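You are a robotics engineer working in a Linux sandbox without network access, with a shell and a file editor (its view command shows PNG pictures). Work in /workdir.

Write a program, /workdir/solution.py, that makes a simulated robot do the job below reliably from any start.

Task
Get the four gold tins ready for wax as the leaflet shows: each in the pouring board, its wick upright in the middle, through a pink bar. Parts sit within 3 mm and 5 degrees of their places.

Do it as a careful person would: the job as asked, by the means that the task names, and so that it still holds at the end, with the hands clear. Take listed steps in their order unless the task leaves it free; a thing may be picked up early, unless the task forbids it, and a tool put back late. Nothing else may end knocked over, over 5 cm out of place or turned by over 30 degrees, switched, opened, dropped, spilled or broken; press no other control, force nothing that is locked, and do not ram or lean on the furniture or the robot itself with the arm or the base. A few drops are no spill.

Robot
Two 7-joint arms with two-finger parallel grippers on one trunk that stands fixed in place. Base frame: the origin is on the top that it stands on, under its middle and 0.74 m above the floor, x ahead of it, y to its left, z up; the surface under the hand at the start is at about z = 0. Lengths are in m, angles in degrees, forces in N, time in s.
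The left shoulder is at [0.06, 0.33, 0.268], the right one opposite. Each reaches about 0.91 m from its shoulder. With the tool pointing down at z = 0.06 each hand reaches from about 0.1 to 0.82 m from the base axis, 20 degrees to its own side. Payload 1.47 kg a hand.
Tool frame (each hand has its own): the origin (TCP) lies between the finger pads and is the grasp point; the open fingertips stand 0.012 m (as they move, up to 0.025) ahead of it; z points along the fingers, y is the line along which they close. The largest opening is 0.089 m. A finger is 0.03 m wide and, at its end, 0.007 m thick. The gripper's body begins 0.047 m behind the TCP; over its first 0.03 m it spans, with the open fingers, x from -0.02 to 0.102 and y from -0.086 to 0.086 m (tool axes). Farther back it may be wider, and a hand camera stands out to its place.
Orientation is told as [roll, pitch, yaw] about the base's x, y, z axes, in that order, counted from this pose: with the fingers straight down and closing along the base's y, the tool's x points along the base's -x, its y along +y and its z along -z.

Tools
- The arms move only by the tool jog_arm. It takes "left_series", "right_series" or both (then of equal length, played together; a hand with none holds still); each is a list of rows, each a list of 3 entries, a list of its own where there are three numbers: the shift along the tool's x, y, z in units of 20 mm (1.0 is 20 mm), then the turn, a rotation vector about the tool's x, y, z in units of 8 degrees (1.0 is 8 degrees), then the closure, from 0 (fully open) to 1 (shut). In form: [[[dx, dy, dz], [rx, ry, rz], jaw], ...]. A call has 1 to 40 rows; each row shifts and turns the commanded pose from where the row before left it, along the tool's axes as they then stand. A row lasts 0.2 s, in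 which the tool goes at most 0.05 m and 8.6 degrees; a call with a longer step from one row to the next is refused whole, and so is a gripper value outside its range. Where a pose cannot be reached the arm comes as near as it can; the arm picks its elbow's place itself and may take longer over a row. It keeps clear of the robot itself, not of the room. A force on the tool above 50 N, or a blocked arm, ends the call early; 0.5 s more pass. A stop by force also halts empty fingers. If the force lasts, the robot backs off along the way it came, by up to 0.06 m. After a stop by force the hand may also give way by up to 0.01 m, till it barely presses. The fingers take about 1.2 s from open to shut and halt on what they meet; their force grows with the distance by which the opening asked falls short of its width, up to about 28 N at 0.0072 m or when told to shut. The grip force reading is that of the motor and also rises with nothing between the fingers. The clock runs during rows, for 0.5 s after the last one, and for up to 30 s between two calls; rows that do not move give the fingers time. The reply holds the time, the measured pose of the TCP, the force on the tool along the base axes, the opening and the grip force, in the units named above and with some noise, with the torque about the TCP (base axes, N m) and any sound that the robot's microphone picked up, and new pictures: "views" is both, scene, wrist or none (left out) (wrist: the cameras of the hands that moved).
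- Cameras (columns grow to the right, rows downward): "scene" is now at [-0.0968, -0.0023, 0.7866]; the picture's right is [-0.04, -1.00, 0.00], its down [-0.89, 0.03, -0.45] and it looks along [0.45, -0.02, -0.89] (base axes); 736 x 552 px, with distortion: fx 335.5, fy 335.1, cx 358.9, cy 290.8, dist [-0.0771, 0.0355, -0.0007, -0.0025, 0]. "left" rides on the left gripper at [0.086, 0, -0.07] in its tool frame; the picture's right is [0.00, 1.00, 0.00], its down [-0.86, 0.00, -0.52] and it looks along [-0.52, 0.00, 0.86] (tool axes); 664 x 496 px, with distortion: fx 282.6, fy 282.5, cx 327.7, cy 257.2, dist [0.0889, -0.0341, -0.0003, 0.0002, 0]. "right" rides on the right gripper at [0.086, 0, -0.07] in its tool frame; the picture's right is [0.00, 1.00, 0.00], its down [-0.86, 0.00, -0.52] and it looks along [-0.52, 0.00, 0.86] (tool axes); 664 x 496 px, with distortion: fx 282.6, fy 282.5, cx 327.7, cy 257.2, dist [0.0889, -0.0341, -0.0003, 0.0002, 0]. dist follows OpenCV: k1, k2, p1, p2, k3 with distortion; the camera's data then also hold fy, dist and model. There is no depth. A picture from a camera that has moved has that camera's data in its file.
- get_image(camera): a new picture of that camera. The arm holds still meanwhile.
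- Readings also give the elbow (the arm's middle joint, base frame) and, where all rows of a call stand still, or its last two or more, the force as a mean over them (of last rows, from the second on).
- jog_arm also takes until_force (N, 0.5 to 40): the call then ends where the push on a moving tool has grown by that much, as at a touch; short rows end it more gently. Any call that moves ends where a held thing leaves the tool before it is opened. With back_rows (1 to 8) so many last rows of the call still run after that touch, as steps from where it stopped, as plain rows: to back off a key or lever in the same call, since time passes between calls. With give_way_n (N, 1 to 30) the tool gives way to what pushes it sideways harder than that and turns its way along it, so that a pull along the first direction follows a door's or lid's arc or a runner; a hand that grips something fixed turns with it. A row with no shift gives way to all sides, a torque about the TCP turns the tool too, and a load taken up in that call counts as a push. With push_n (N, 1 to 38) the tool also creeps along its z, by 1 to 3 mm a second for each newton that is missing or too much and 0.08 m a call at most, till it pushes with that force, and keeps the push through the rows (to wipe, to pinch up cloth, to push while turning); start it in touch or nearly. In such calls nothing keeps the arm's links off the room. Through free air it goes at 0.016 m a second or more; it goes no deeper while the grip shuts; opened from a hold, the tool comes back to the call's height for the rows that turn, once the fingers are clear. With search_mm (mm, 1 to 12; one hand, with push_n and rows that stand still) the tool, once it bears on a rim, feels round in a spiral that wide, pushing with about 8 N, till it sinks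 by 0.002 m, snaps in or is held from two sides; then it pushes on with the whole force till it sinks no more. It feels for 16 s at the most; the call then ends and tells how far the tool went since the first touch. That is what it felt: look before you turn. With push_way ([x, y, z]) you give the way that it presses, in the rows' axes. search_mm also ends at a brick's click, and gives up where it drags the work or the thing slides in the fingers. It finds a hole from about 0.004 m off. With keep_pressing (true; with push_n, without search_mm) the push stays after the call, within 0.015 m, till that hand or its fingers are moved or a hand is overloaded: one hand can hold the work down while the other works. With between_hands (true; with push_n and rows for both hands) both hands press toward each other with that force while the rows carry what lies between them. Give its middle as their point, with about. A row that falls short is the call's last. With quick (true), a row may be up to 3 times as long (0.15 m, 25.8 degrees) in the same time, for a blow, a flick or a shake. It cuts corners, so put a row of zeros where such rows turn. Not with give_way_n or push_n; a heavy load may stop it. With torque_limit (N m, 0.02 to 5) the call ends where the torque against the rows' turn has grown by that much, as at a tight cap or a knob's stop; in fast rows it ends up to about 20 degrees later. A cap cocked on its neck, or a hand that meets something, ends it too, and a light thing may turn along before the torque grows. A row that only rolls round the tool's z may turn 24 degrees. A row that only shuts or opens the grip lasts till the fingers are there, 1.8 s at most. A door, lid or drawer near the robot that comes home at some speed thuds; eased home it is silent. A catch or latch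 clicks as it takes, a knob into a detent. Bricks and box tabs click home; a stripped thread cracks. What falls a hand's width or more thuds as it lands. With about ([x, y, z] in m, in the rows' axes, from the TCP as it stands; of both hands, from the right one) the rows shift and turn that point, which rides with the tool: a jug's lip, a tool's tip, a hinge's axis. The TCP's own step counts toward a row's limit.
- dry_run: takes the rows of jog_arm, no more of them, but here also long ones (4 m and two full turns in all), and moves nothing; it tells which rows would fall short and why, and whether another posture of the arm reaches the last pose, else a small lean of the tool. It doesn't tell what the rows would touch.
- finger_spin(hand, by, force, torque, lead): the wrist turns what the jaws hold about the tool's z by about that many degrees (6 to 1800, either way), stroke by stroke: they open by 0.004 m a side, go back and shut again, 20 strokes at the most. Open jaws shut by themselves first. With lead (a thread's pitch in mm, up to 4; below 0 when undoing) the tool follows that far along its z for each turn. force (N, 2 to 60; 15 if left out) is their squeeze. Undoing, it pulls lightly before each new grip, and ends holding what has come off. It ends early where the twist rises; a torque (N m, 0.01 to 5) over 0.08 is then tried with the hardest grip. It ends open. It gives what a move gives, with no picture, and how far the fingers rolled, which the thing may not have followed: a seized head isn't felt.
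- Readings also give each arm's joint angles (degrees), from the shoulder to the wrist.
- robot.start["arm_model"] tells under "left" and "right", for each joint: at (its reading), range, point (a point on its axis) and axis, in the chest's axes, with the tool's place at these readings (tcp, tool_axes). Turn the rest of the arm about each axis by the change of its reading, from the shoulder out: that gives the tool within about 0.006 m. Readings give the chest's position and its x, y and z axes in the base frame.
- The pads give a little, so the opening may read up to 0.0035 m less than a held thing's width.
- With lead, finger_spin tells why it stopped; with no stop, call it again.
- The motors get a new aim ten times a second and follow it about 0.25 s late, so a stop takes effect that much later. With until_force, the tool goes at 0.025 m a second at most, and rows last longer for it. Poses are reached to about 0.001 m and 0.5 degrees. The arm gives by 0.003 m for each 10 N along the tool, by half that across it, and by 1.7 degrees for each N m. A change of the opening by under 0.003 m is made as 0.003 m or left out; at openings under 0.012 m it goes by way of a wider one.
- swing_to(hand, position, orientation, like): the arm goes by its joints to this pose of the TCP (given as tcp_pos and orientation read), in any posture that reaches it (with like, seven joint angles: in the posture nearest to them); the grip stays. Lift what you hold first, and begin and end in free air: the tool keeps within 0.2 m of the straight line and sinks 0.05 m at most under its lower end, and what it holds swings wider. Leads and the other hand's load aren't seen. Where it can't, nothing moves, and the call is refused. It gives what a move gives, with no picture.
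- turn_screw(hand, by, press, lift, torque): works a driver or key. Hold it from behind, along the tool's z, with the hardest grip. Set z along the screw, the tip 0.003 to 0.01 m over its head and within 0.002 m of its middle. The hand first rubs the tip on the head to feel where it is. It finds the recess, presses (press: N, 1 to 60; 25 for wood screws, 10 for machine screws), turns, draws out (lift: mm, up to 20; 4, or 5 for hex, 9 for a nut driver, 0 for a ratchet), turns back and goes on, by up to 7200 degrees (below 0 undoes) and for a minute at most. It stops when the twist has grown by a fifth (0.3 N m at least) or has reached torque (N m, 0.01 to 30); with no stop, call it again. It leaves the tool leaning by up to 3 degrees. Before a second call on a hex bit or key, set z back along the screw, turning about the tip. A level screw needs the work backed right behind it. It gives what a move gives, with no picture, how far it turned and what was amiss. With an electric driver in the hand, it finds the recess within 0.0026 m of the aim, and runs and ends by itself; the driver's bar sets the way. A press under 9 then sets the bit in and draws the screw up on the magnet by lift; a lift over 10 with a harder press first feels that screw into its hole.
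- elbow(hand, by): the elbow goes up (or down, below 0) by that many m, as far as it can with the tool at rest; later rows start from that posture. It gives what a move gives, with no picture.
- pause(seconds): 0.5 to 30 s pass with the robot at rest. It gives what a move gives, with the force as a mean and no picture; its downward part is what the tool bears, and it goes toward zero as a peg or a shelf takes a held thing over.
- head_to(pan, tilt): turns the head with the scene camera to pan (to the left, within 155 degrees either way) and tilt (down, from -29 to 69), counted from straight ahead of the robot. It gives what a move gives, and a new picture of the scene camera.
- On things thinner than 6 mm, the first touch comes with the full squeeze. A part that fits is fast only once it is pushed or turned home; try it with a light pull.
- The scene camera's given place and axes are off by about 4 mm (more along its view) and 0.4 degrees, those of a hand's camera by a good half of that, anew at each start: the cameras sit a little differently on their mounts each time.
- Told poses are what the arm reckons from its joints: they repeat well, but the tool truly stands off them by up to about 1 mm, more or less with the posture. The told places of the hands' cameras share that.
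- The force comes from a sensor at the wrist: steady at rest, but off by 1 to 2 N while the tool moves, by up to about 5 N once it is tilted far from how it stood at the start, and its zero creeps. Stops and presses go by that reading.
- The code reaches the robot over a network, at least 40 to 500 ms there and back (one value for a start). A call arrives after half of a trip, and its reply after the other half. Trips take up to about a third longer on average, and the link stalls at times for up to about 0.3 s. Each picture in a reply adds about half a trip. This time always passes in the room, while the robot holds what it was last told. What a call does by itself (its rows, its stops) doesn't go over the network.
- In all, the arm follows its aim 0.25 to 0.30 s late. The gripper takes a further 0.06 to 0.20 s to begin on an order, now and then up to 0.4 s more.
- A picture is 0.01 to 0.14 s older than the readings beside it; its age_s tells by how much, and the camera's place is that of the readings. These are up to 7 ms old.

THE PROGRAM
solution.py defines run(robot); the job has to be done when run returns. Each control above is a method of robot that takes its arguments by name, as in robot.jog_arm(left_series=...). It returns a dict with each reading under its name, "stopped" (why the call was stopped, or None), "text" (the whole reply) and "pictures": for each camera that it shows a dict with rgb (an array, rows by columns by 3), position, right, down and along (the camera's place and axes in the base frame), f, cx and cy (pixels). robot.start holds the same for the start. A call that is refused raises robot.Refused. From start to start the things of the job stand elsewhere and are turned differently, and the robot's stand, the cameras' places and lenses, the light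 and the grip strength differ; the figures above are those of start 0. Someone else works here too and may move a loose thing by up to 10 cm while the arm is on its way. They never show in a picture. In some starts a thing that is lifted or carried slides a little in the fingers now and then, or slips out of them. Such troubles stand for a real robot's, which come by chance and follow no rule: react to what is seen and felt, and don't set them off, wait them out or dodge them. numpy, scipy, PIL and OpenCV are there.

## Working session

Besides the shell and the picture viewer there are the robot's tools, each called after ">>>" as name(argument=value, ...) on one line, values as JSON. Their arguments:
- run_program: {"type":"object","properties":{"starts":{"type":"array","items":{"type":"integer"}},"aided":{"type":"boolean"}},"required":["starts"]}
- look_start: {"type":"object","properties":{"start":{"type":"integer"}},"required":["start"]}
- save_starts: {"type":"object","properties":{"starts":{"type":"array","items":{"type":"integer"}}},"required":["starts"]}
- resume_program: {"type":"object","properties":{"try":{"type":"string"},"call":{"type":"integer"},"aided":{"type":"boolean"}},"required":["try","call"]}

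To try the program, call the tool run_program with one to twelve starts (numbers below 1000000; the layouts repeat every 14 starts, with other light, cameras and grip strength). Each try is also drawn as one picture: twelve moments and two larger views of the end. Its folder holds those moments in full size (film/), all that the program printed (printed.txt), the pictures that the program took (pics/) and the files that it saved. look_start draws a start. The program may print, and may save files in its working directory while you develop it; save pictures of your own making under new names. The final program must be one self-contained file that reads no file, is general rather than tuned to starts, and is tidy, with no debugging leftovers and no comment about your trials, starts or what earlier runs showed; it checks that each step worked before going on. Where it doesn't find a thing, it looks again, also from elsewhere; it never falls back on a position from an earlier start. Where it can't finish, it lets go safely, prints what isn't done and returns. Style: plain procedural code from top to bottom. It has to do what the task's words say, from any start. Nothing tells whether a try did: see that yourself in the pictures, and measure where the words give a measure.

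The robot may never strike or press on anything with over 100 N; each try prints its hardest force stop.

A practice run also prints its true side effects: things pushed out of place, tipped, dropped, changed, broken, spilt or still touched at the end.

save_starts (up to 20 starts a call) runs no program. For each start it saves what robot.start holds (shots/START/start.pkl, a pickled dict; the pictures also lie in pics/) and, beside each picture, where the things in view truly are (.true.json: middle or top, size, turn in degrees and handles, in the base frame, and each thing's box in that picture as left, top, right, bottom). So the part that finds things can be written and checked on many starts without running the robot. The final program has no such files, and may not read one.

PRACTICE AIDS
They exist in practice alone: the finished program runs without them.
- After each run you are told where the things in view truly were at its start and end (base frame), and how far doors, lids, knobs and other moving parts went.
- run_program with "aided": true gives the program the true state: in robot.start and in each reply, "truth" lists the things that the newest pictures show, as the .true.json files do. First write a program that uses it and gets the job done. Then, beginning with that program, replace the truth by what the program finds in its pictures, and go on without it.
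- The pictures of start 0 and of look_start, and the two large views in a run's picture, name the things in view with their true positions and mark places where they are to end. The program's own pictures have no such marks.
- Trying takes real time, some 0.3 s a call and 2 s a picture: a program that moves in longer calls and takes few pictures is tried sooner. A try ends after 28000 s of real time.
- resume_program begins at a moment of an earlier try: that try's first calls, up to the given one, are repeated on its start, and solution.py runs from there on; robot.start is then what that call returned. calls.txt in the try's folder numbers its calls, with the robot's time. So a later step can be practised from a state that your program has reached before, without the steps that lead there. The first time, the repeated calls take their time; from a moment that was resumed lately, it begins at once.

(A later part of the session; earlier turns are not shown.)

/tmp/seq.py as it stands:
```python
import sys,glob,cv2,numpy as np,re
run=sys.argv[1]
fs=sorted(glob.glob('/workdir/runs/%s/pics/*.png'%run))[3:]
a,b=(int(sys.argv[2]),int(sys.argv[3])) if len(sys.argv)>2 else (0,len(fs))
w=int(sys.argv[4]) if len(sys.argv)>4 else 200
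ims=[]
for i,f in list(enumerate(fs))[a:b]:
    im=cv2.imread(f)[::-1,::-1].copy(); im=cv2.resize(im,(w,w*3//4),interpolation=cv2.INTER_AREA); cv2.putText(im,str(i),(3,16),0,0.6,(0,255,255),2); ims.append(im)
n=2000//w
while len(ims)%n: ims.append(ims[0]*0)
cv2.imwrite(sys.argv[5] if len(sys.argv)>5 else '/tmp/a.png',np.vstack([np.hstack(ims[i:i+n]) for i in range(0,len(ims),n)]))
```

View /tmp/a.png

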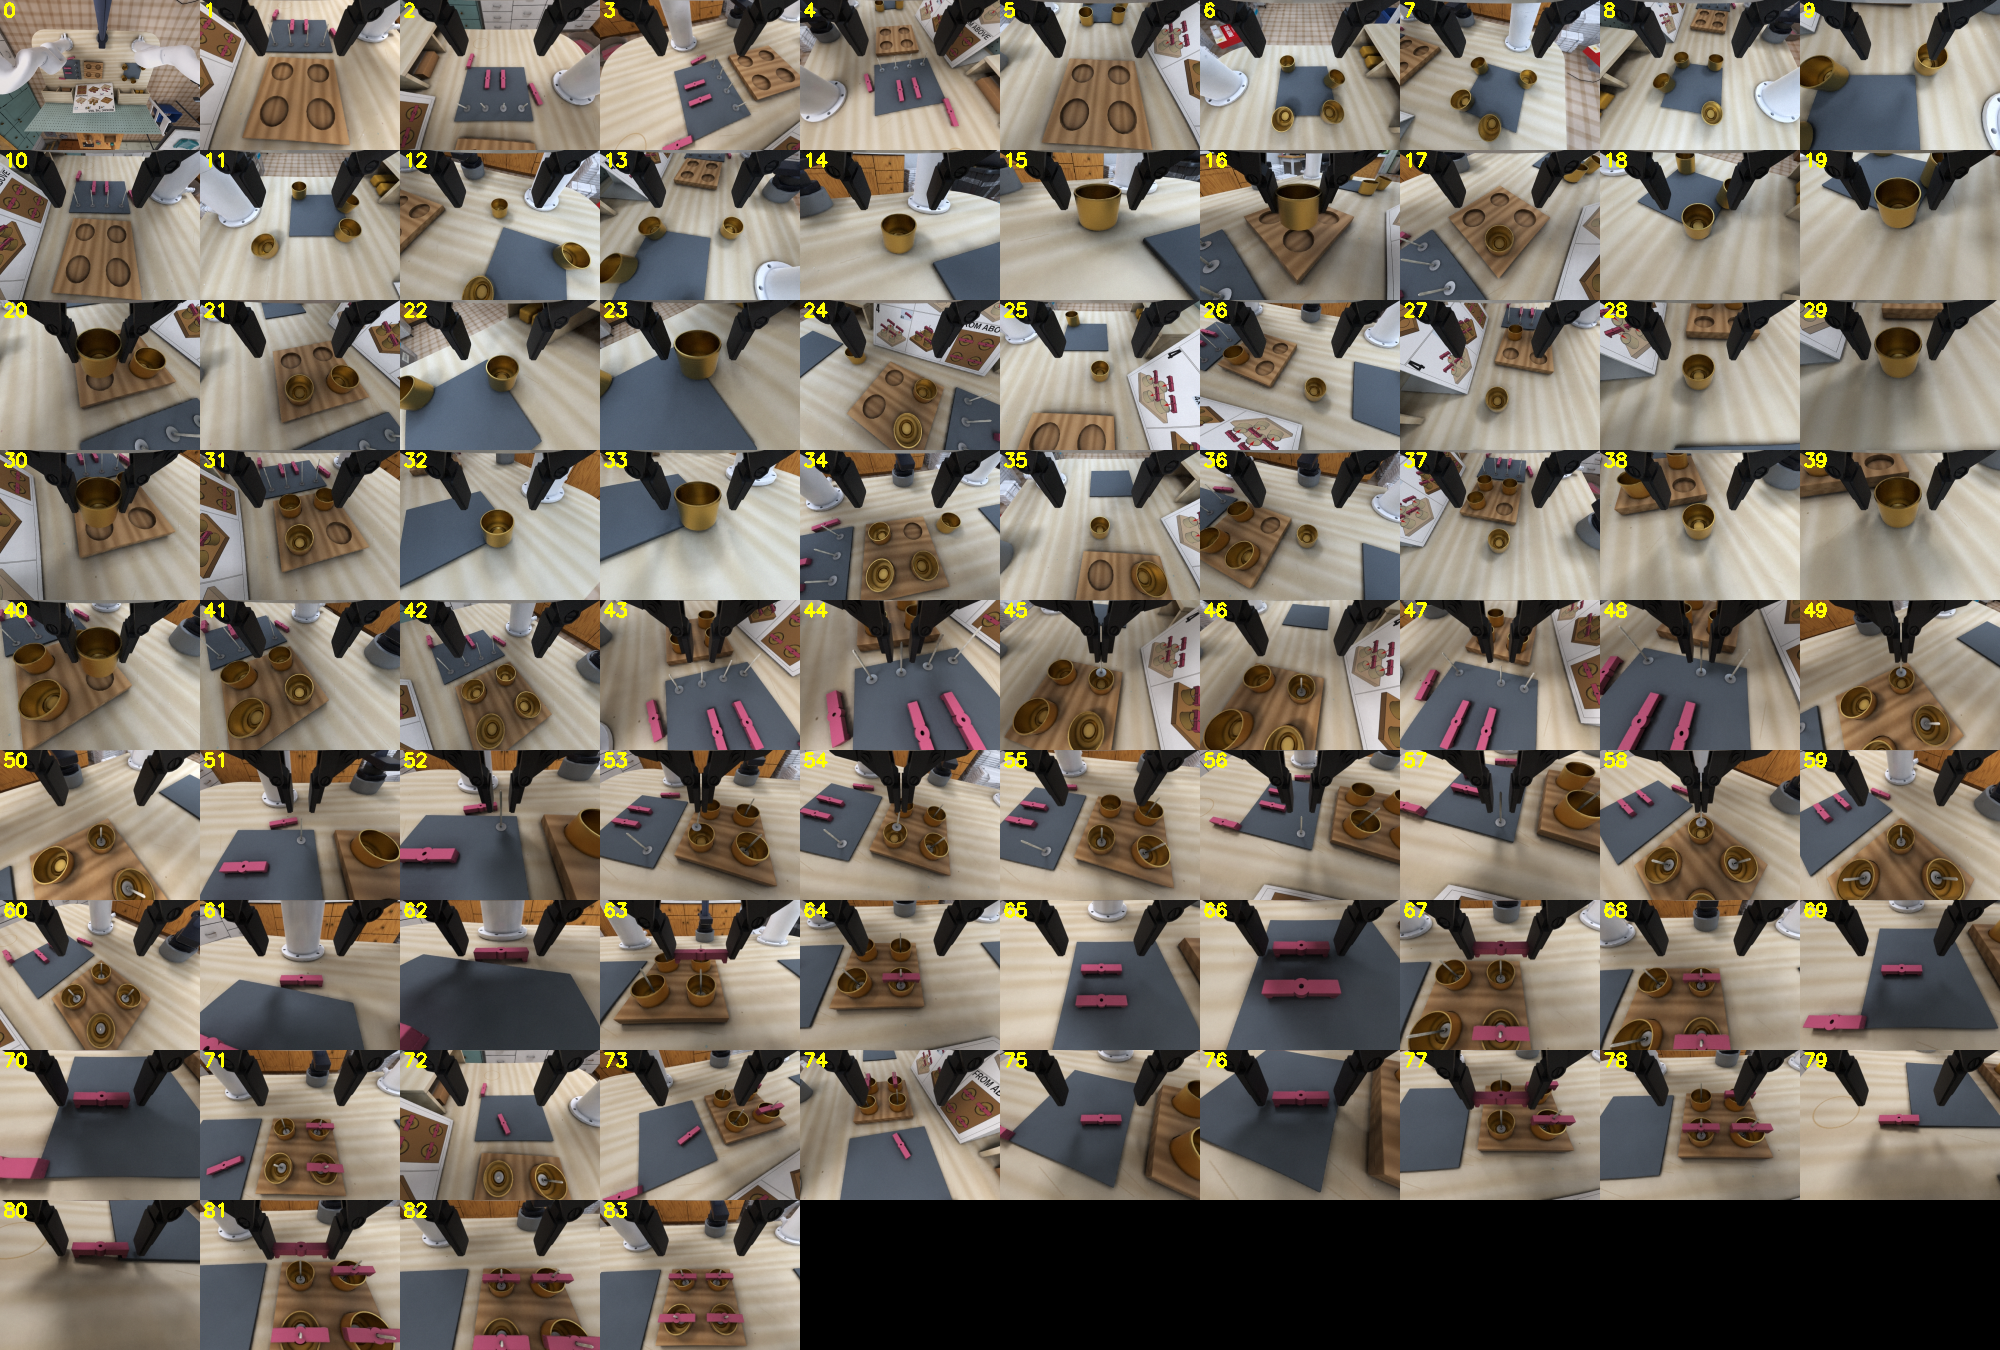

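View /tmp/b.png

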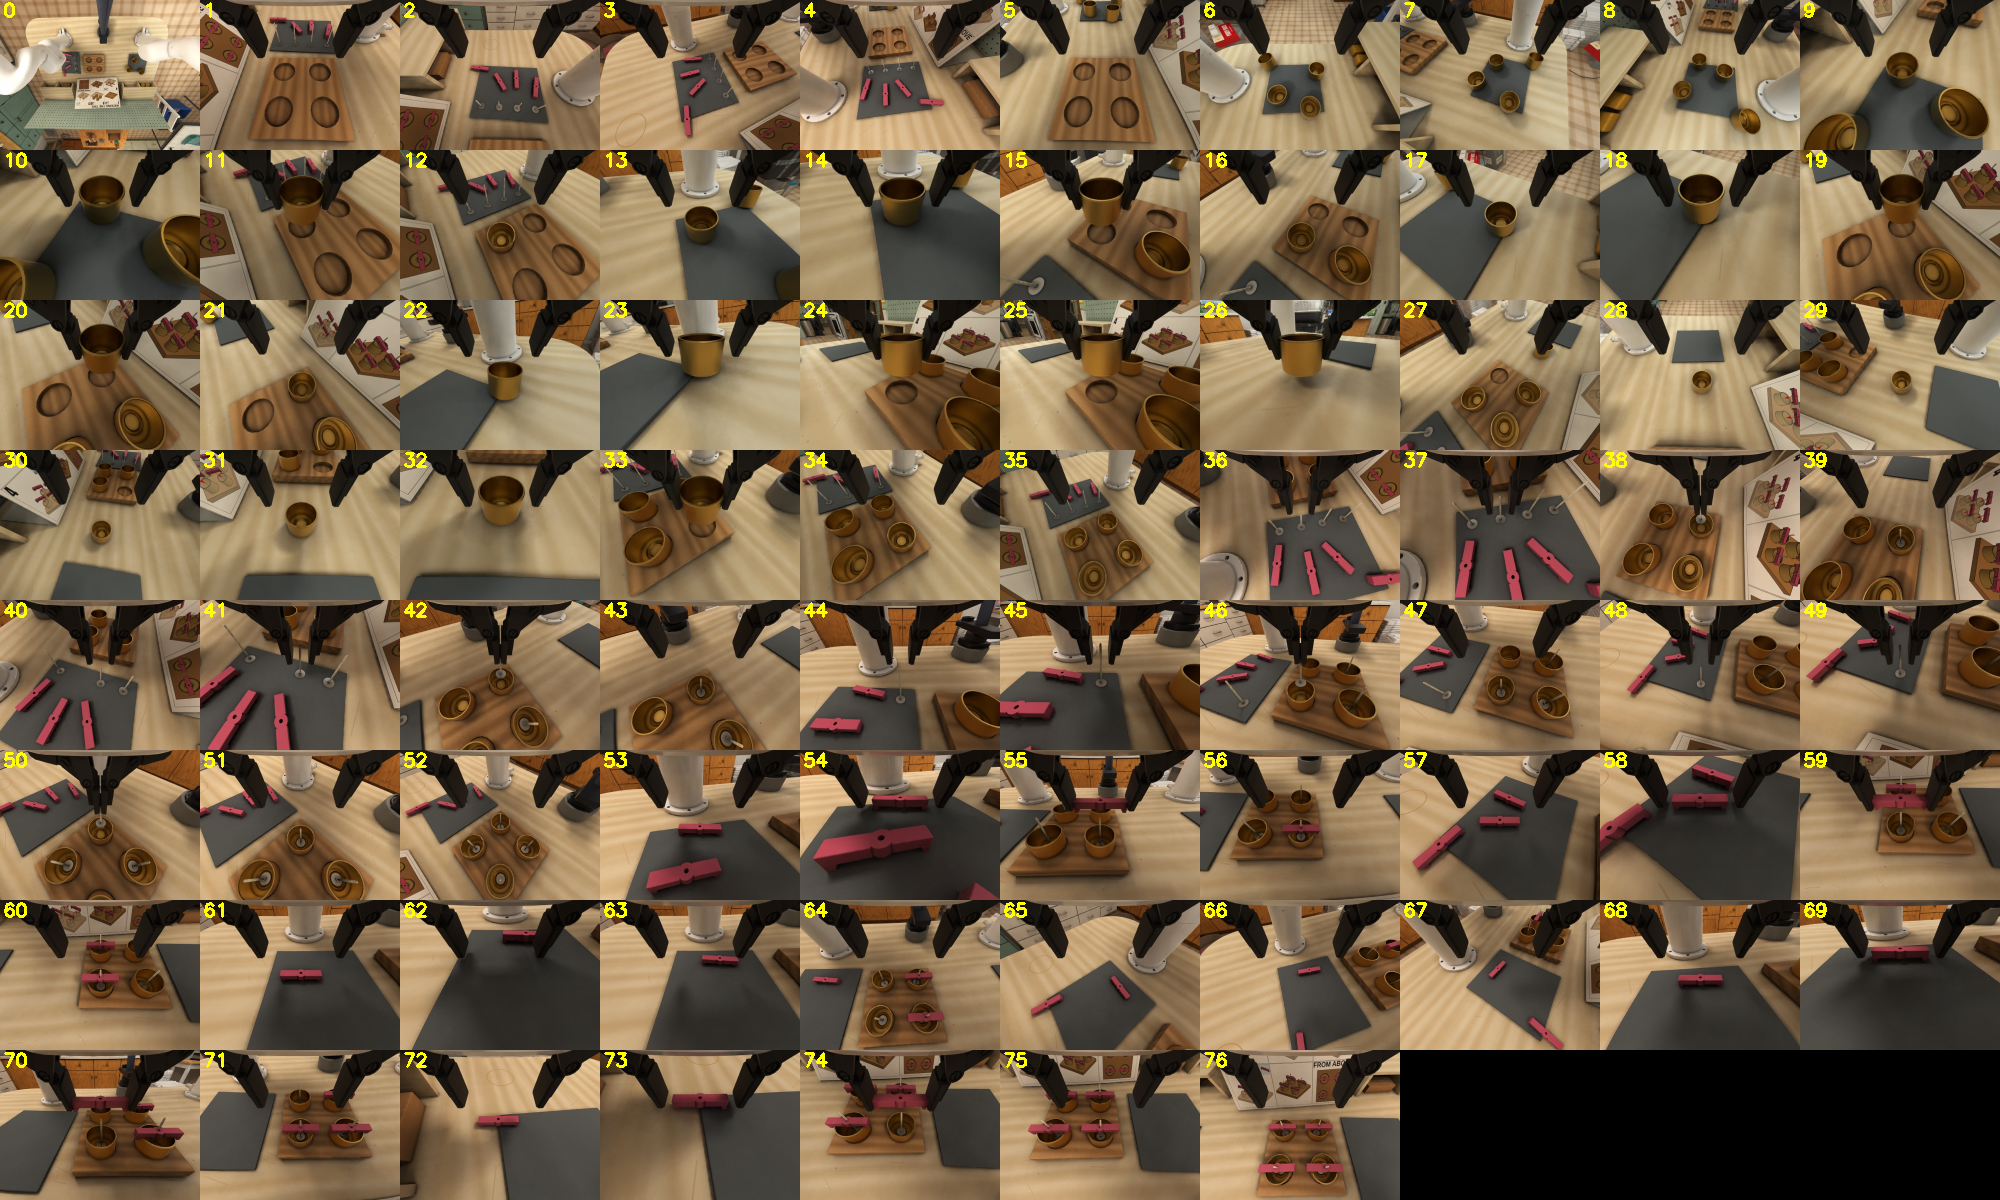

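```bash
cd /workdir; python /tmp/seq.py 024_start101 43 73 200 /tmp/a.png;  python /tmp/seq.py 024_start100 8 68 200 /tmp/b.png
```

```text
(no output)
```

View /tmp/a.png

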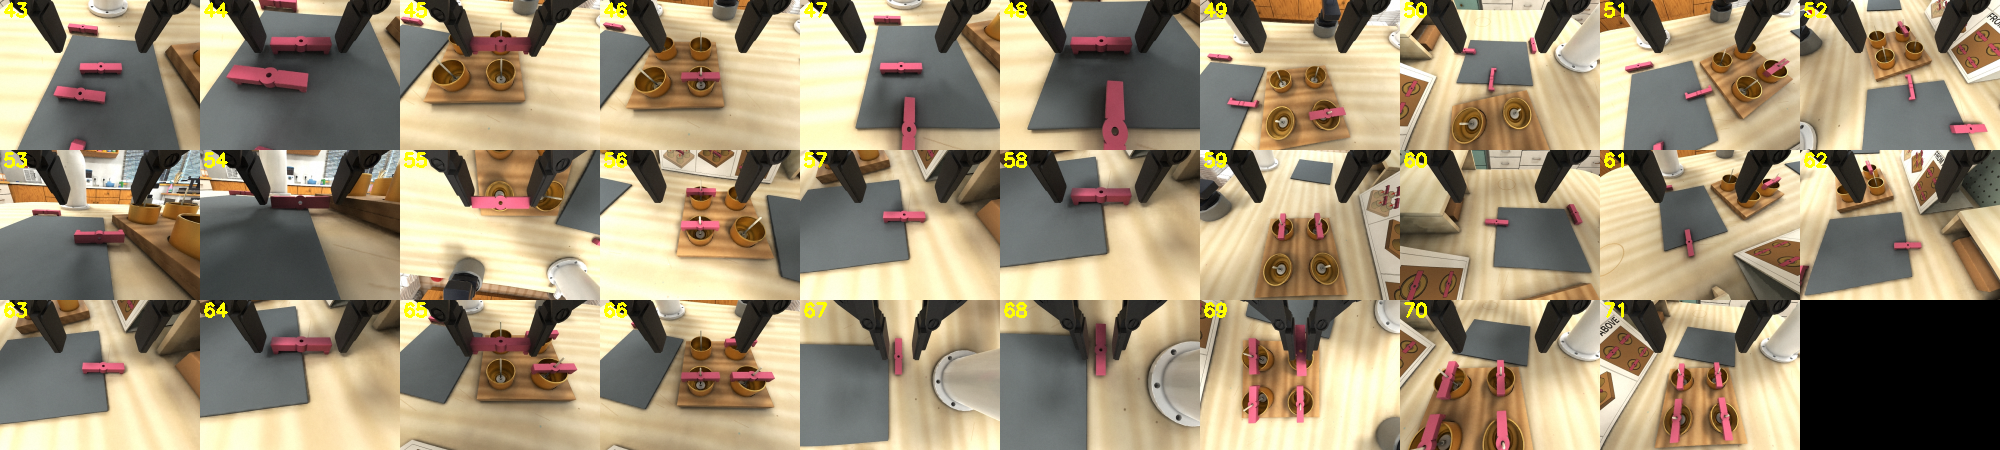

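View /tmp/b.png

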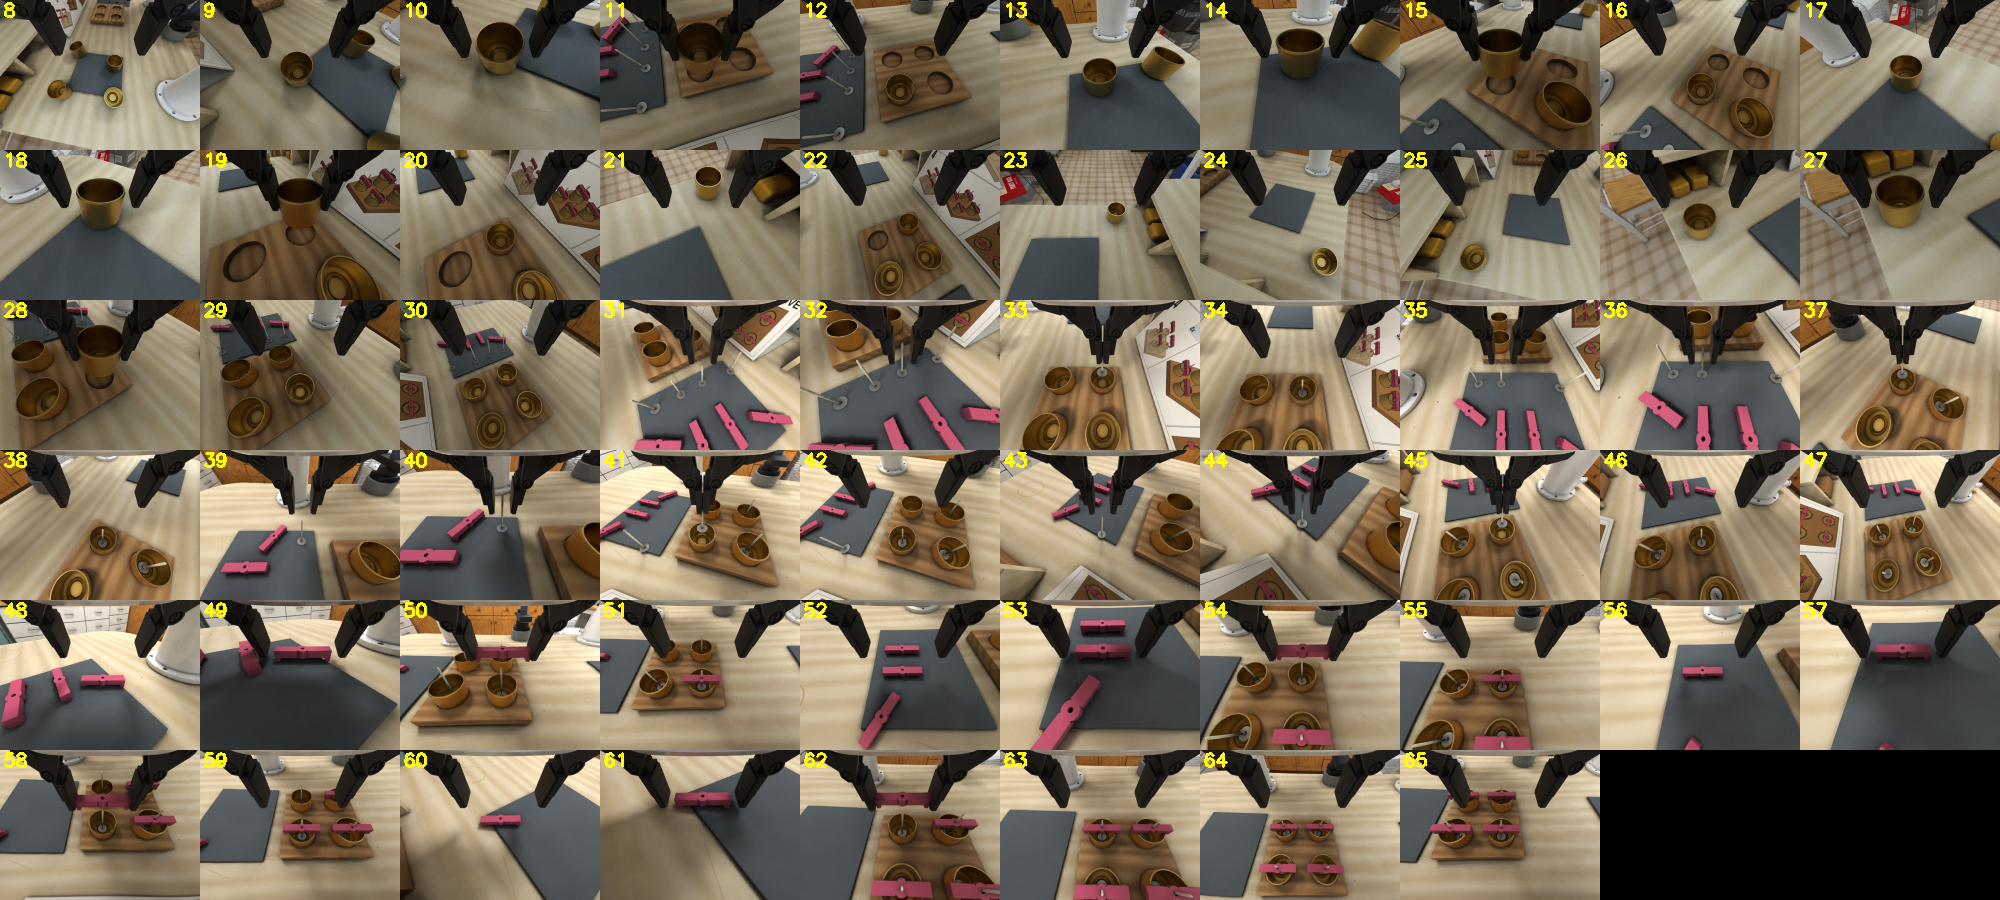

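>>> run_program(starts=[110,111,112,113,114,115,116,117,118,119,120,121])

```text
start 110: the program ran to its end; ended at 473 s after 306 calls; force stops 0; side effects: none; picture: runs/025_start110/film.png
truly, at the start (base frame, m): pouring board middle [0.339, -0.09, 0.011], turned -88.0 degrees; gold tin middle [0.282, 0.396, 0.027], turned -86.0 degrees; waxed wick middle [0.246, -0.253, 0.043], turned -90.0 degrees; wick bar middle [0.166, -0.307, 0.008], turned 141.0 degrees; gold tin middle [0.374, 0.402, 0.027], turned -86.0 degrees; waxed wick middle [0.302, -0.253, 0.043], turned -90.0 degrees; wick bar middle [0.302, -0.35, 0.014], turned -90.0 degrees; gold tin middle [0.288, 0.308, 0.027], turned -86.0 degrees; waxed wick middle [0.358, -0.253, 0.043], turned -90.0 degrees; wick bar middle [0.35, -0.328, 0.014], turned -84.0 degrees; gold tin middle [0.402, 0.263, 0.026], turned -77.0 degrees; waxed wick middle [0.414, -0.253, 0.043], turned -90.0 degrees; wick bar middle [0.472, -0.414, 0.009], turned -147.0 degrees; wick leaflet middle [0.603, -0.025, 0.133], turned -91.0 degrees; wick board middle [0.33, -0.315, 0.003], turned -90.0 degrees
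truly, at the end (base frame, m): pouring board middle [0.339, -0.09, 0.011], turned -88.0 degrees; gold tin middle [0.385, -0.04, 0.033], turned -144.0 degrees; waxed wick middle [0.293, -0.138, 0.053], turned -73.0 degrees; wick bar middle [0.388, -0.135, 0.056], turned -88.0 degrees; gold tin middle [0.29, -0.042, 0.033], turned -160.0 degrees; waxed wick middle [0.29, -0.042, 0.053], turned -65.0 degrees; wick bar middle [0.29, -0.042, 0.056], turned -88.0 degrees; gold tin middle [0.293, -0.139, 0.033], turned -145.0 degrees; waxed wick middle [0.385, -0.04, 0.053], turned -48.0 degrees; wick bar middle [0.386, -0.04, 0.056], turned -88.0 degrees; gold tin middle [0.388, -0.137, 0.033], turned -122.0 degrees; waxed wick middle [0.388, -0.136, 0.053], turned -74.0 degrees; wick bar middle [0.294, -0.137, 0.056], turned 92.0 degrees

start 111: the program ran to its end; ended at 453 s after 260 calls; force stops 0; side effects: none; picture: runs/025_start111/film.png
truly, at the start (base frame, m): pouring board middle [0.284, -0.123, 0.011], turned -104.0 degrees; gold tin middle [0.185, 0.379, 0.026], turned 67.0 degrees; waxed wick middle [0.196, -0.303, 0.043], turned -90.0 degrees; gold tin middle [0.318, 0.353, 0.027], turned 163.0 degrees; waxed wick middle [0.252, -0.303, 0.043], turned -90.0 degrees; wick bar middle [0.252, -0.4, 0.014], turned -90.0 degrees; gold tin middle [0.226, 0.244, 0.027], turned -78.0 degrees; waxed wick middle [0.308, -0.303, 0.043], turned -90.0 degrees; wick bar middle [0.308, -0.4, 0.014], turned -90.0 degrees; gold tin middle [0.374, 0.267, 0.026], turned 9.0 degrees; waxed wick middle [0.364, -0.303, 0.043], turned -90.0 degrees; wick bar middle [0.414, -0.361, 0.011], turned 14.0 degrees; wick leaflet middle [0.529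, -0.114, 0.133], turned -89.0 degrees; wick board middle [0.28, -0.365, 0.003], turned -90.0 degrees; kraft card bundle middle [0.6, -0.46, 0.017], turned -88.0 degrees
truly, at the end (base frame, m): pouring board middle [0.284, -0.123, 0.011], turned -104.0 degrees; gold tin middle [0.249, -0.064, 0.033], turned -6.0 degrees; waxed wick middle [0.227, -0.156, 0.053], turned -66.0 degrees; wick bar middle [0.228, -0.157, 0.056], turned -104.0 degrees; gold tin middle [0.343, -0.089, 0.033], turned 105.0 degrees; waxed wick middle [0.25, -0.065, 0.053], turned -44.0 degrees; wick bar middle [0.32, -0.181, 0.056], turned -104.0 degrees; gold tin middle [0.319, -0.181, 0.033], turned -108.0 degrees; waxed wick middle [0.343, -0.088, 0.053], turned -47.0 degrees; wick bar middle [0.25, -0.065, 0.056], turned -105.0 degrees; gold tin middle [0.227, -0.157, 0.033], turned -51.0 degrees; waxed wick middle [0.319, -0.181, 0.053], turned -60.0 degrees; wick bar middle [0.343, -0.088, 0.056], turned 76.0 degrees

start 112: the program ran to its end; ended at 394 s after 256 calls; force stops 0; side effects: none; picture: runs/025_start112/film.png
truly, at the start (base frame, m): pouring board middle [0.284, -0.129, 0.011], turned -96.0 degrees; gold tin middle [0.239, 0.311, 0.027], turned 89.0 degrees; waxed wick middle [0.196, -0.303, 0.043], turned -90.0 degrees; gold tin middle [0.353, 0.343, 0.027], turned -50.0 degrees; waxed wick middle [0.252, -0.303, 0.043], turned -90.0 degrees; wick bar middle [0.252, -0.4, 0.014], turned -90.0 degrees; gold tin middle [0.234, 0.231, 0.027], turned -90.0 degrees; waxed wick middle [0.308, -0.303, 0.043], turned -90.0 degrees; wick bar middle [0.308, -0.4, 0.014], turned -90.0 degrees; gold tin middle [0.381, 0.221, 0.026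], turned -100.0 degrees; waxed wick middle [0.364, -0.303, 0.043], turned -90.0 degrees; wick bar middle [0.405, -0.368, 0.011], turned -154.0 degrees; wick leaflet middle [0.526, -0.082, 0.133], turned -93.0 degrees; kraft card bundle middle [0.6, -0.46, 0.017], turned -88.0 degrees; wick board middle [0.28, -0.365, 0.003], turned -90.0 degrees; tin board middle [0.28, 0.275, 0.003], turned -90.0 degrees
truly, at the end (base frame, m): pouring board middle [0.284, -0.129, 0.011], turned -96.0 degrees; gold tin middle [0.337, -0.086, 0.033], turned 51.0 degrees; waxed wick middle [0.233, -0.171, 0.053], turned -69.0 degrees; wick bar middle [0.232, -0.171, 0.056], turned 84.0 degrees; gold tin middle [0.242, -0.075, 0.033], turned -120.0 degrees; waxed wick middle [0.242, -0.075, 0.053], turned -38.0 degrees; wick bar middle [0.327, -0.182, 0.056], turned -96.0 degrees; gold tin middle [0.232, -0.171, 0.033], turned -110.0 degrees; waxed wick middle [0.338, -0.086, 0.053], turned -58.0 degrees; wick bar middle [0.243, -0.076, 0.056], turned -96.0 degrees; gold tin middle [0.327, -0.182, 0.033], turned -136.0 degrees; waxed wick middle [0.327, -0.182, 0.053], turned -71.0 degrees; wick bar middle [0.337, -0.086, 0.056], turned -97.0 degrees; wick board middle [0.28, -0.365, 0.003], turned -90.0 degrees

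start 113: the program ran to its end; ended at 490 s after 295 calls; force stops 0; side effects: none; picture: runs/025_start113/film.png
truly, at the start (base frame, m): pouring board middle [0.291, -0.086, 0.011], turned -91.0 degrees; waxed wick middle [0.203, -0.253, 0.043], turned -93.0 degrees; wick bar middle [0.19, -0.322, 0.014], turned -105.0 degrees; gold tin middle [0.363, 0.372, 0.027], turned -151.0 degrees; waxed wick middle [0.259, -0.256, 0.043], turned -93.0 degrees; wick bar middle [0.254, -0.353, 0.014], turned -93.0 degrees; gold tin middle [0.239, 0.282, 0.027], turned -88.0 degrees; waxed wick middle [0.315, -0.259, 0.043], turned -93.0 degrees; wick bar middle [0.313, -0.342, 0.014], turned 119.0 degrees; gold tin middle [0.334, 0.248, 0.027], turned -30.0 degrees; waxed wick middle [0.371, -0.262, 0.043], turned -93.0 degrees; wick bar middle [0.394, -0.401, 0.011], turned -11.0 degrees; wick leaflet middle [0.554, -0.06, 0.133], turned -86.0 degrees; wick board middle [0.283, -0.319, 0.003], turned -93.0 degrees; kraft card bundle middle [0.6, -0.41, 0.017], turned -88.0 degrees
truly, at the end (base frame, m): pouring board middle [0.291, -0.086, 0.011], turned -91.0 degrees; gold tin middle [0.244, -0.038, 0.033], turned 59.0 degrees; waxed wick middle [0.339, -0.135, 0.053], turned -80.0 degrees; wick bar middle [0.34, -0.039, 0.056], turned -91.0 degrees; gold tin middle [0.34, -0.04, 0.033], turned 144.0 degrees; waxed wick middle [0.34, -0.04, 0.053], turned -60.0 degrees; wick bar middle [0.339, -0.135, 0.056], turned -91.0 degrees; gold tin middle [0.243, -0.133, 0.033], turned -137.0 degrees; waxed wick middle [0.244, -0.038, 0.053], turned -50.0 degrees; wick bar middle [0.243, -0.038, 0.056], turned -91.0 degrees; gold tin middle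 [0.338, -0.134, 0.033], turned -79.0 degrees; waxed wick middle [0.242, -0.133, 0.053], turned -64.0 degrees; wick bar middle [0.243, -0.133, 0.056], turned 89.0 degrees

start 114: the program ran to its end; ended at 454 s after 278 calls; force stops 0; side effects: none; picture: runs/025_start114/film.png
truly, at the start (base frame, m): pouring board middle [0.343, -0.14, 0.011], turned -88.0 degrees; gold tin middle [0.264, 0.371, 0.026], turned 28.0 degrees; waxed wick middle [0.246, -0.303, 0.043], turned -90.0 degrees; wick bar middle [0.241, -0.365, 0.014], turned 148.0 degrees; gold tin middle [0.432, 0.375, 0.025], turned -92.0 degrees; waxed wick middle [0.302, -0.303, 0.043], turned -90.0 degrees; wick bar middle [0.302, -0.4, 0.014], turned -90.0 degrees; gold tin middle [0.272, 0.244, 0.027], turned -11.0 degrees; waxed wick middle [0.358, -0.303, 0.043], turned -90.0 degrees; wick bar middle [0.358, -0.4, 0.014], turned -90.0 degrees; gold tin middle [0.43, 0.196, 0.026], turned 167.0 degrees; waxed wick middle [0.439, -0.312, 0.043], turned -10.0 degrees; wick bar middle [0.431, -0.429, 0.011], turned -34.0 degrees; wick leaflet middle [0.609, -0.104, 0.133], turned -89.0 degrees; wick board middle [0.33, -0.365, 0.003], turned -90.0 degrees; kraft card bundle middle [0.65, -0.46, 0.017], turned -88.0 degrees
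truly, at the end (base frame, m): pouring board middle [0.343, -0.14, 0.011], turned -88.0 degrees; gold tin middle [0.39, -0.09, 0.033], turned -45.0 degrees; waxed wick middle [0.392, -0.186, 0.053], turned -75.0 degrees; wick bar middle [0.389, -0.091, 0.056], turned 91.0 degrees; gold tin middle [0.293, -0.094, 0.033], turned -162.0 degrees; waxed wick middle [0.293, -0.094, 0.053], turned -58.0 degrees; wick bar middle [0.393, -0.187, 0.056], turned -88.0 degrees; gold tin middle [0.297, -0.19, 0.033], turned -41.0 degrees; waxed wick middle [0.389, -0.089, 0.053], turned -62.0 degrees; wick bar middle [0.294, -0.093, 0.056], turned -88.0 degrees; gold tin middle [0.392, -0.186, 0.033], turned 135.0 degrees; waxed wick middle [0.297, -0.189, 0.053], turned 22.0 degrees; wick bar middle [0.297, -0.189, 0.056], turned -88.0 degrees

start 115: the program ran to its end; ended at 393 s after 258 calls; force stops 0; side effects: none; picture: runs/025_start115/film.png
truly, at the start (base frame, m): pouring board middle [0.324, -0.087, 0.011], turned -78.0 degrees; gold tin middle [0.247, 0.403, 0.027], turned -137.0 degrees; waxed wick middle [0.253, -0.253, 0.043], turned -92.0 degrees; wick bar middle [0.196, -0.385, 0.008], turned 87.0 degrees; gold tin middle [0.38, 0.346, 0.027], turned -148.0 degrees; waxed wick middle [0.309, -0.256, 0.043], turned -92.0 degrees; wick bar middle [0.312, -0.33, 0.014], turned -85.0 degrees; gold tin middle [0.271, 0.309, 0.027], turned 121.0 degrees; waxed wick middle [0.365, -0.258, 0.043], turned -92.0 degrees; wick bar middle [0.361, -0.355, 0.014], turned -92.0 degrees; gold tin middle [0.361, 0.241, 0.027], turned -177.0 degrees; waxed wick middle [0.421, -0.261, 0.043], turned -92.0 degrees; wick bar middle [0.449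, -0.35, 0.011], turned -7.0 degrees; wick leaflet middle [0.614, -0.04, 0.133], turned -90.0 degrees; wick board middle [0.335, -0.319, 0.003], turned -92.0 degrees; kraft card bundle middle [0.65, -0.41, 0.017], turned -88.0 degrees
truly, at the end (base frame, m): pouring board middle [0.324, -0.087, 0.011], turned -78.0 degrees; gold tin middle [0.268, -0.05, 0.033], turned 146.0 degrees; waxed wick middle [0.382, -0.124, 0.053], turned -82.0 degrees; wick bar middle [0.288, -0.144, 0.056], turned -79.0 degrees; gold tin middle [0.362, -0.031, 0.033], turned 165.0 degrees; waxed wick middle [0.362, -0.032, 0.053], turned -59.0 degrees; wick bar middle [0.362, -0.031, 0.056], turned -79.0 degrees; gold tin middle [0.288, -0.144, 0.033], turned 72.0 degrees; waxed wick middle [0.268, -0.05, 0.053], turned -53.0 degrees; wick bar middle [0.269, -0.049, 0.056], turned -79.0 degrees; gold tin middle [0.382, -0.124, 0.033], turned 145.0 degrees; waxed wick middle [0.287, -0.144, 0.053], turned -66.0 degrees; wick bar middle [0.381, -0.125, 0.056], turned -79.0 degrees

start 116: the program ran to its end; ended at 396 s after 255 calls; force stops 0; side effects: none; picture: runs/025_start116/film.png
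truly, at the start (base frame, m): pouring board middle [0.335, -0.106, 0.011], turned -89.0 degrees; gold tin middle [0.261, 0.353, 0.027], turned 95.0 degrees; waxed wick middle [0.246, -0.303, 0.043], turned -90.0 degrees; wick bar middle [0.211, -0.437, 0.011], turned -171.0 degrees; gold tin middle [0.408, 0.35, 0.027], turned -28.0 degrees; waxed wick middle [0.302, -0.303, 0.043], turned -90.0 degrees; wick bar middle [0.302, -0.4, 0.014], turned -90.0 degrees; gold tin middle [0.28, 0.245, 0.027], turned 100.0 degrees; waxed wick middle [0.358, -0.303, 0.043], turned -90.0 degrees; wick bar middle [0.358, -0.4, 0.014], turned -90.0 degrees; gold tin middle [0.382, 0.243, 0.027], turned -86.0 degrees; waxed wick middle [0.414, -0.303, 0.043], turned -90.0 degrees; wick bar middle [0.444, -0.39, 0.011], turned 164.0 degrees; wick leaflet middle [0.576, -0.082, 0.133], turned -92.0 degrees; wick board middle [0.33, -0.365, 0.003], turned -90.0 degrees; kraft card bundle middle [0.65, -0.46, 0.017], turned -88.0 degrees
truly, at the end (base frame, m): pouring board middle [0.335, -0.106, 0.011], turned -89.0 degrees; gold tin middle [0.287, -0.059, 0.033], turned 40.0 degrees; waxed wick middle [0.289, -0.154, 0.053], turned -57.0 degrees; wick bar middle [0.289, -0.154, 0.056], turned -89.0 degrees; gold tin middle [0.383, -0.058, 0.033], turned -87.0 degrees; waxed wick middle [0.287, -0.058, 0.053], turned -43.0 degrees; wick bar middle [0.287, -0.059, 0.056], turned -89.0 degrees; gold tin middle [0.289, -0.154, 0.033], turned 52.0 degrees; waxed wick middle [0.383, -0.058, 0.053], turned -67.0 degrees; wick bar middle [0.383, -0.057, 0.056], turned -90.0 degrees; gold tin middle [0.384, -0.153, 0.033], turned -132.0 degrees; waxed wick middle [0.384, -0.153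, 0.053], turned -59.0 degrees; wick bar middle [0.384, -0.153, 0.056], turned 91.0 degrees

start 117: the program ran to its end; ended at 376 s after 258 calls; force stops 0; side effects: none; picture: runs/025_start117/film.png
truly, at the start (base frame, m): pouring board middle [0.32, -0.091, 0.011], turned -93.0 degrees; gold tin middle [0.272, 0.394, 0.027], turned 136.0 degrees; waxed wick middle [0.256, -0.255, 0.043], turned -87.0 degrees; wick bar middle [0.233, -0.322, 0.011], turned 131.0 degrees; gold tin middle [0.386, 0.421, 0.026], turned 83.0 degrees; waxed wick middle [0.312, -0.252, 0.043], turned -87.0 degrees; wick bar middle [0.316, -0.349, 0.014], turned -87.0 degrees; gold tin middle [0.291, 0.239, 0.027], turned -172.0 degrees; waxed wick middle [0.368, -0.25, 0.043], turned -87.0 degrees; wick bar middle [0.372, -0.346, 0.014], turned -87.0 degrees; gold tin middle [0.399, 0.251, 0.027], turned -146.0 degrees; waxed wick middle [0.423, -0.247, 0.043], turned -87.0 degrees; wick bar middle [0.442, -0.404, 0.011], turned -26.0 degrees; wick leaflet middle [0.599, -0.097, 0.133], turned -89.0 degrees; wick board middle [0.342, -0.313, 0.003], turned -87.0 degrees; kraft card bundle middle [0.65, -0.41, 0.017], turned -88.0 degrees
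truly, at the end (base frame, m): pouring board middle [0.32, -0.091, 0.011], turned -93.0 degrees; gold tin middle [0.371, -0.046, 0.033], turned 56.0 degrees; waxed wick middle [0.366, -0.141, 0.053], turned -75.0 degrees; wick bar middle [0.371, -0.045, 0.056], turned 87.0 degrees; gold tin middle [0.275, -0.041, 0.033], turned 5.0 degrees; waxed wick middle [0.371, -0.046, 0.053], turned -56.0 degrees; wick bar middle [0.275, -0.041, 0.056], turned -92.0 degrees; gold tin middle [0.365, -0.142, 0.033], turned 158.0 degrees; waxed wick middle [0.276, -0.041, 0.053], turned -59.0 degrees; wick bar middle [0.366, -0.141, 0.056], turned -93.0 degrees; gold tin middle [0.271, -0.136, 0.033], turned 168.0 degrees; waxed wick middle [0.271, -0.136, 0.053], turned -60.0 degrees; wick bar middle [0.271, -0.137, 0.056], turned 87.0 degrees

start 118: the program ran to its end; ended at 411 s after 271 calls; force stops 0; side effects: none; picture: runs/025_start118/film.png
truly, at the start (base frame, m): pouring board middle [0.335, -0.08, 0.011], turned -87.0 degrees; gold tin middle [0.274, 0.41, 0.027], turned 145.0 degrees; waxed wick middle [0.246, -0.253, 0.043], turned -90.0 degrees; wick bar middle [0.205, -0.386, 0.011], turned -163.0 degrees; gold tin middle [0.406, 0.396, 0.027], turned 126.0 degrees; waxed wick middle [0.302, -0.253, 0.043], turned -90.0 degrees; wick bar middle [0.295, -0.322, 0.014], turned -67.0 degrees; gold tin middle [0.266, 0.307, 0.027], turned -106.0 degrees; waxed wick middle [0.358, -0.253, 0.043], turned -90.0 degrees; wick bar middle [0.358, -0.35, 0.014], turned -90.0 degrees; gold tin middle [0.388, 0.266, 0.027], turned 138.0 degrees; waxed wick middle [0.414, -0.253, 0.043], turned -90.0 degrees; wick bar middle [0.369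, -0.48, 0.008], turned -42.0 degrees; wick leaflet middle [0.596, -0.035, 0.133], turned -90.0 degrees; wick board middle [0.33, -0.315, 0.003], turned -90.0 degrees; kraft card bundle middle [0.65, -0.41, 0.017], turned -88.0 degrees
truly, at the end (base frame, m): pouring board middle [0.335, -0.08, 0.011], turned -87.0 degrees; gold tin middle [0.284, -0.034, 0.033], turned 103.0 degrees; waxed wick middle [0.29, -0.13, 0.053], turned -72.0 degrees; wick bar middle [0.386, -0.125, 0.056], turned -86.0 degrees; gold tin middle [0.381, -0.029, 0.033], turned 55.0 degrees; waxed wick middle [0.285, -0.034, 0.053], turned -66.0 degrees; wick bar middle [0.381, -0.029, 0.056], turned -87.0 degrees; gold tin middle [0.29, -0.129, 0.033], turned -164.0 degrees; waxed wick middle [0.381, -0.03, 0.053], turned -50.0 degrees; wick bar middle [0.285, -0.034, 0.056], turned -87.0 degrees; gold tin middle [0.386, -0.125, 0.033], turned 83.0 degrees; waxed wick middle [0.385, -0.125, 0.053], turned -44.0 degrees; wick bar middle [0.29, -0.13, 0.056], turned -86.0 degrees

start 119: the program ran to its end; ended at 492 s after 255 calls; force stops 0; side effects: none; picture: runs/025_start119/film.png
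truly, at the start (base frame, m): pouring board middle [0.284, -0.101, 0.011], turned -71.0 degrees; gold tin middle [0.181, 0.37, 0.026], turned 33.0 degrees; waxed wick middle [0.196, -0.303, 0.043], turned -90.0 degrees; wick bar middle [0.18, -0.371, 0.011], turned -10.0 degrees; gold tin middle [0.364, 0.369, 0.027], turned 7.0 degrees; waxed wick middle [0.252, -0.303, 0.043], turned -90.0 degrees; wick bar middle [0.252, -0.4, 0.014], turned -90.0 degrees; gold tin middle [0.254, 0.242, 0.027], turned -77.0 degrees; waxed wick middle [0.308, -0.303, 0.043], turned -90.0 degrees; wick bar middle [0.308, -0.4, 0.014], turned -90.0 degrees; gold tin middle [0.355, 0.28, 0.027], turned 94.0 degrees; waxed wick middle [0.364, -0.303, 0.043], turned -90.0 degrees; wick bar middle [0.414, -0.419, 0.011], turned 33.0 degrees; wick leaflet middle [0.561, -0.07, 0.133], turned -90.0 degrees
truly, at the end (base frame, m): pouring board middle [0.284, -0.101, 0.011], turned -71.0 degrees; gold tin middle [0.222, -0.072, 0.033], turned -84.0 degrees; waxed wick middle [0.256, -0.162, 0.053], turned -77.0 degrees; wick bar middle [0.312, -0.042, 0.056], turned 109.0 degrees; gold tin middle [0.313, -0.041, 0.033], turned -50.0 degrees; waxed wick middle [0.346, -0.13, 0.053], turned -55.0 degrees; wick bar middle [0.223, -0.072, 0.056], turned -70.0 degrees; gold tin middle [0.345, -0.131, 0.033], turned -104.0 degrees; waxed wick middle [0.313, -0.041, 0.053], turned -46.0 degrees; wick bar middle [0.345, -0.131, 0.056], turned -70.0 degrees; gold tin middle [0.255, -0.162, 0.033], turned 36.0 degrees; waxed wick middle [0.223, -0.073, 0.053], turned -35.0 degrees; wick bar middle [0.256, -0.162, 0.056], turned 110.0 degrees; wick board middle [0.28, -0.365, 0.003], turned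 -90.0 degrees

start 120: the program ran to its end; ended at 491 s after 279 calls; force stops 0; side effects: none; picture: runs/025_start120/film.png
truly, at the start (base frame, m): pouring board middle [0.341, -0.097, 0.011], turned -83.0 degrees; gold tin middle [0.261, 0.402, 0.027], turned -59.0 degrees; waxed wick middle [0.246, -0.253, 0.043], turned -90.0 degrees; wick bar middle [0.169, -0.295, 0.008], turned -71.0 degrees; gold tin middle [0.376, 0.369, 0.027], turned -90.0 degrees; waxed wick middle [0.302, -0.253, 0.043], turned -90.0 degrees; wick bar middle [0.302, -0.35, 0.014], turned -90.0 degrees; gold tin middle [0.269, 0.254, 0.027], turned 113.0 degrees; waxed wick middle [0.358, -0.253, 0.043], turned -90.0 degrees; wick bar middle [0.365, -0.304, 0.014], turned -164.0 degrees; gold tin middle [0.383, 0.266, 0.027], turned -133.0 degrees; waxed wick middle [0.414, -0.253, 0.043], turned -90.0 degrees; wick bar middle [0.449, -0.327, 0.011], turned -54.0 degrees; wick leaflet middle [0.6, -0.063, 0.133], turned -90.0 degrees; wick board middle [0.33, -0.315, 0.003], turned -90.0 degrees; kraft card bundle middle [0.65, -0.41, 0.017], turned -88.0 degrees
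truly, at the end (base frame, m): pouring board middle [0.341, -0.097, 0.011], turned -83.0 degrees; gold tin middle [0.289, -0.054, 0.033], turned -128.0 degrees; waxed wick middle [0.301, -0.149, 0.053], turned -68.0 degrees; wick bar middle [0.3, -0.149, 0.056], turned 95.0 degrees; gold tin middle [0.384, -0.043, 0.033], turned -141.0 degrees; waxed wick middle [0.289, -0.054, 0.053], turned -51.0 degrees; wick bar middle [0.396, -0.138, 0.056], turned -83.0 degrees; gold tin middle [0.395, -0.139, 0.033], turned 75.0 degrees; waxed wick middle [0.384, -0.042, 0.053], turned -62.0 degrees; wick bar middle [0.384, -0.043, 0.056], turned -83.0 degrees; gold tin middle [0.3, -0.149, 0.033], turned 174.0 degrees; waxed wick middle [0.395, -0.138, 0.053], turned -62.0 degrees; wick bar middle [0.289, -0.055, 0.056], turned 97.0 degrees

start 121: the program ran to its end; ended at 517 s after 272 calls; force stops 0; side effects: none; picture: runs/025_start121/film.png
truly, at the start (base frame, m): pouring board middle [0.326, -0.084, 0.011], turned -93.0 degrees; gold tin middle [0.263, 0.412, 0.027], turned -148.0 degrees; waxed wick middle [0.246, -0.253, 0.043], turned -90.0 degrees; wick bar middle [0.195, -0.299, 0.008], turned -76.0 degrees; gold tin middle [0.428, 0.348, 0.026], turned -81.0 degrees; waxed wick middle [0.302, -0.253, 0.043], turned -90.0 degrees; wick bar middle [0.302, -0.35, 0.014], turned -90.0 degrees; gold tin middle [0.268, 0.232, 0.026], turned -161.0 degrees; waxed wick middle [0.358, -0.253, 0.043], turned -90.0 degrees; wick bar middle [0.358, -0.35, 0.014], turned -90.0 degrees; gold tin middle [0.399, 0.245, 0.027], turned -3.0 degrees; waxed wick middle [0.414, -0.253, 0.043], turned -90.0 degrees; wick bar middle [0.437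, -0.437, 0.011], turned 88.0 degrees; wick leaflet middle [0.598, -0.072, 0.133], turned -84.0 degrees; wick board middle [0.33, -0.315, 0.003], turned -90.0 degrees; kraft card bundle middle [0.65, -0.41, 0.017], turned -88.0 degrees
truly, at the end (base frame, m): pouring board middle [0.327, -0.084, 0.011], turned -93.0 degrees; gold tin middle [0.282, -0.033, 0.033], turned 136.0 degrees; waxed wick middle [0.372, -0.134, 0.053], turned -77.0 degrees; wick bar middle [0.378, -0.039, 0.056], turned -94.0 degrees; gold tin middle [0.377, -0.039, 0.033], turned -126.0 degrees; waxed wick middle [0.378, -0.04, 0.053], turned -59.0 degrees; wick bar middle [0.282, -0.033, 0.056], turned -92.0 degrees; gold tin middle [0.372, -0.134, 0.033], turned -176.0 degrees; waxed wick middle [0.282, -0.034, 0.053], turned -52.0 degrees; wick bar middle [0.372, -0.133, 0.056], turned -94.0 degrees; gold tin middle [0.276, -0.129, 0.033], turned -51.0 degrees; waxed wick middle [0.276, -0.13, 0.053], turned -67.0 degrees; wick bar middle [0.277, -0.129, 0.056], turned 87.0 degrees
```

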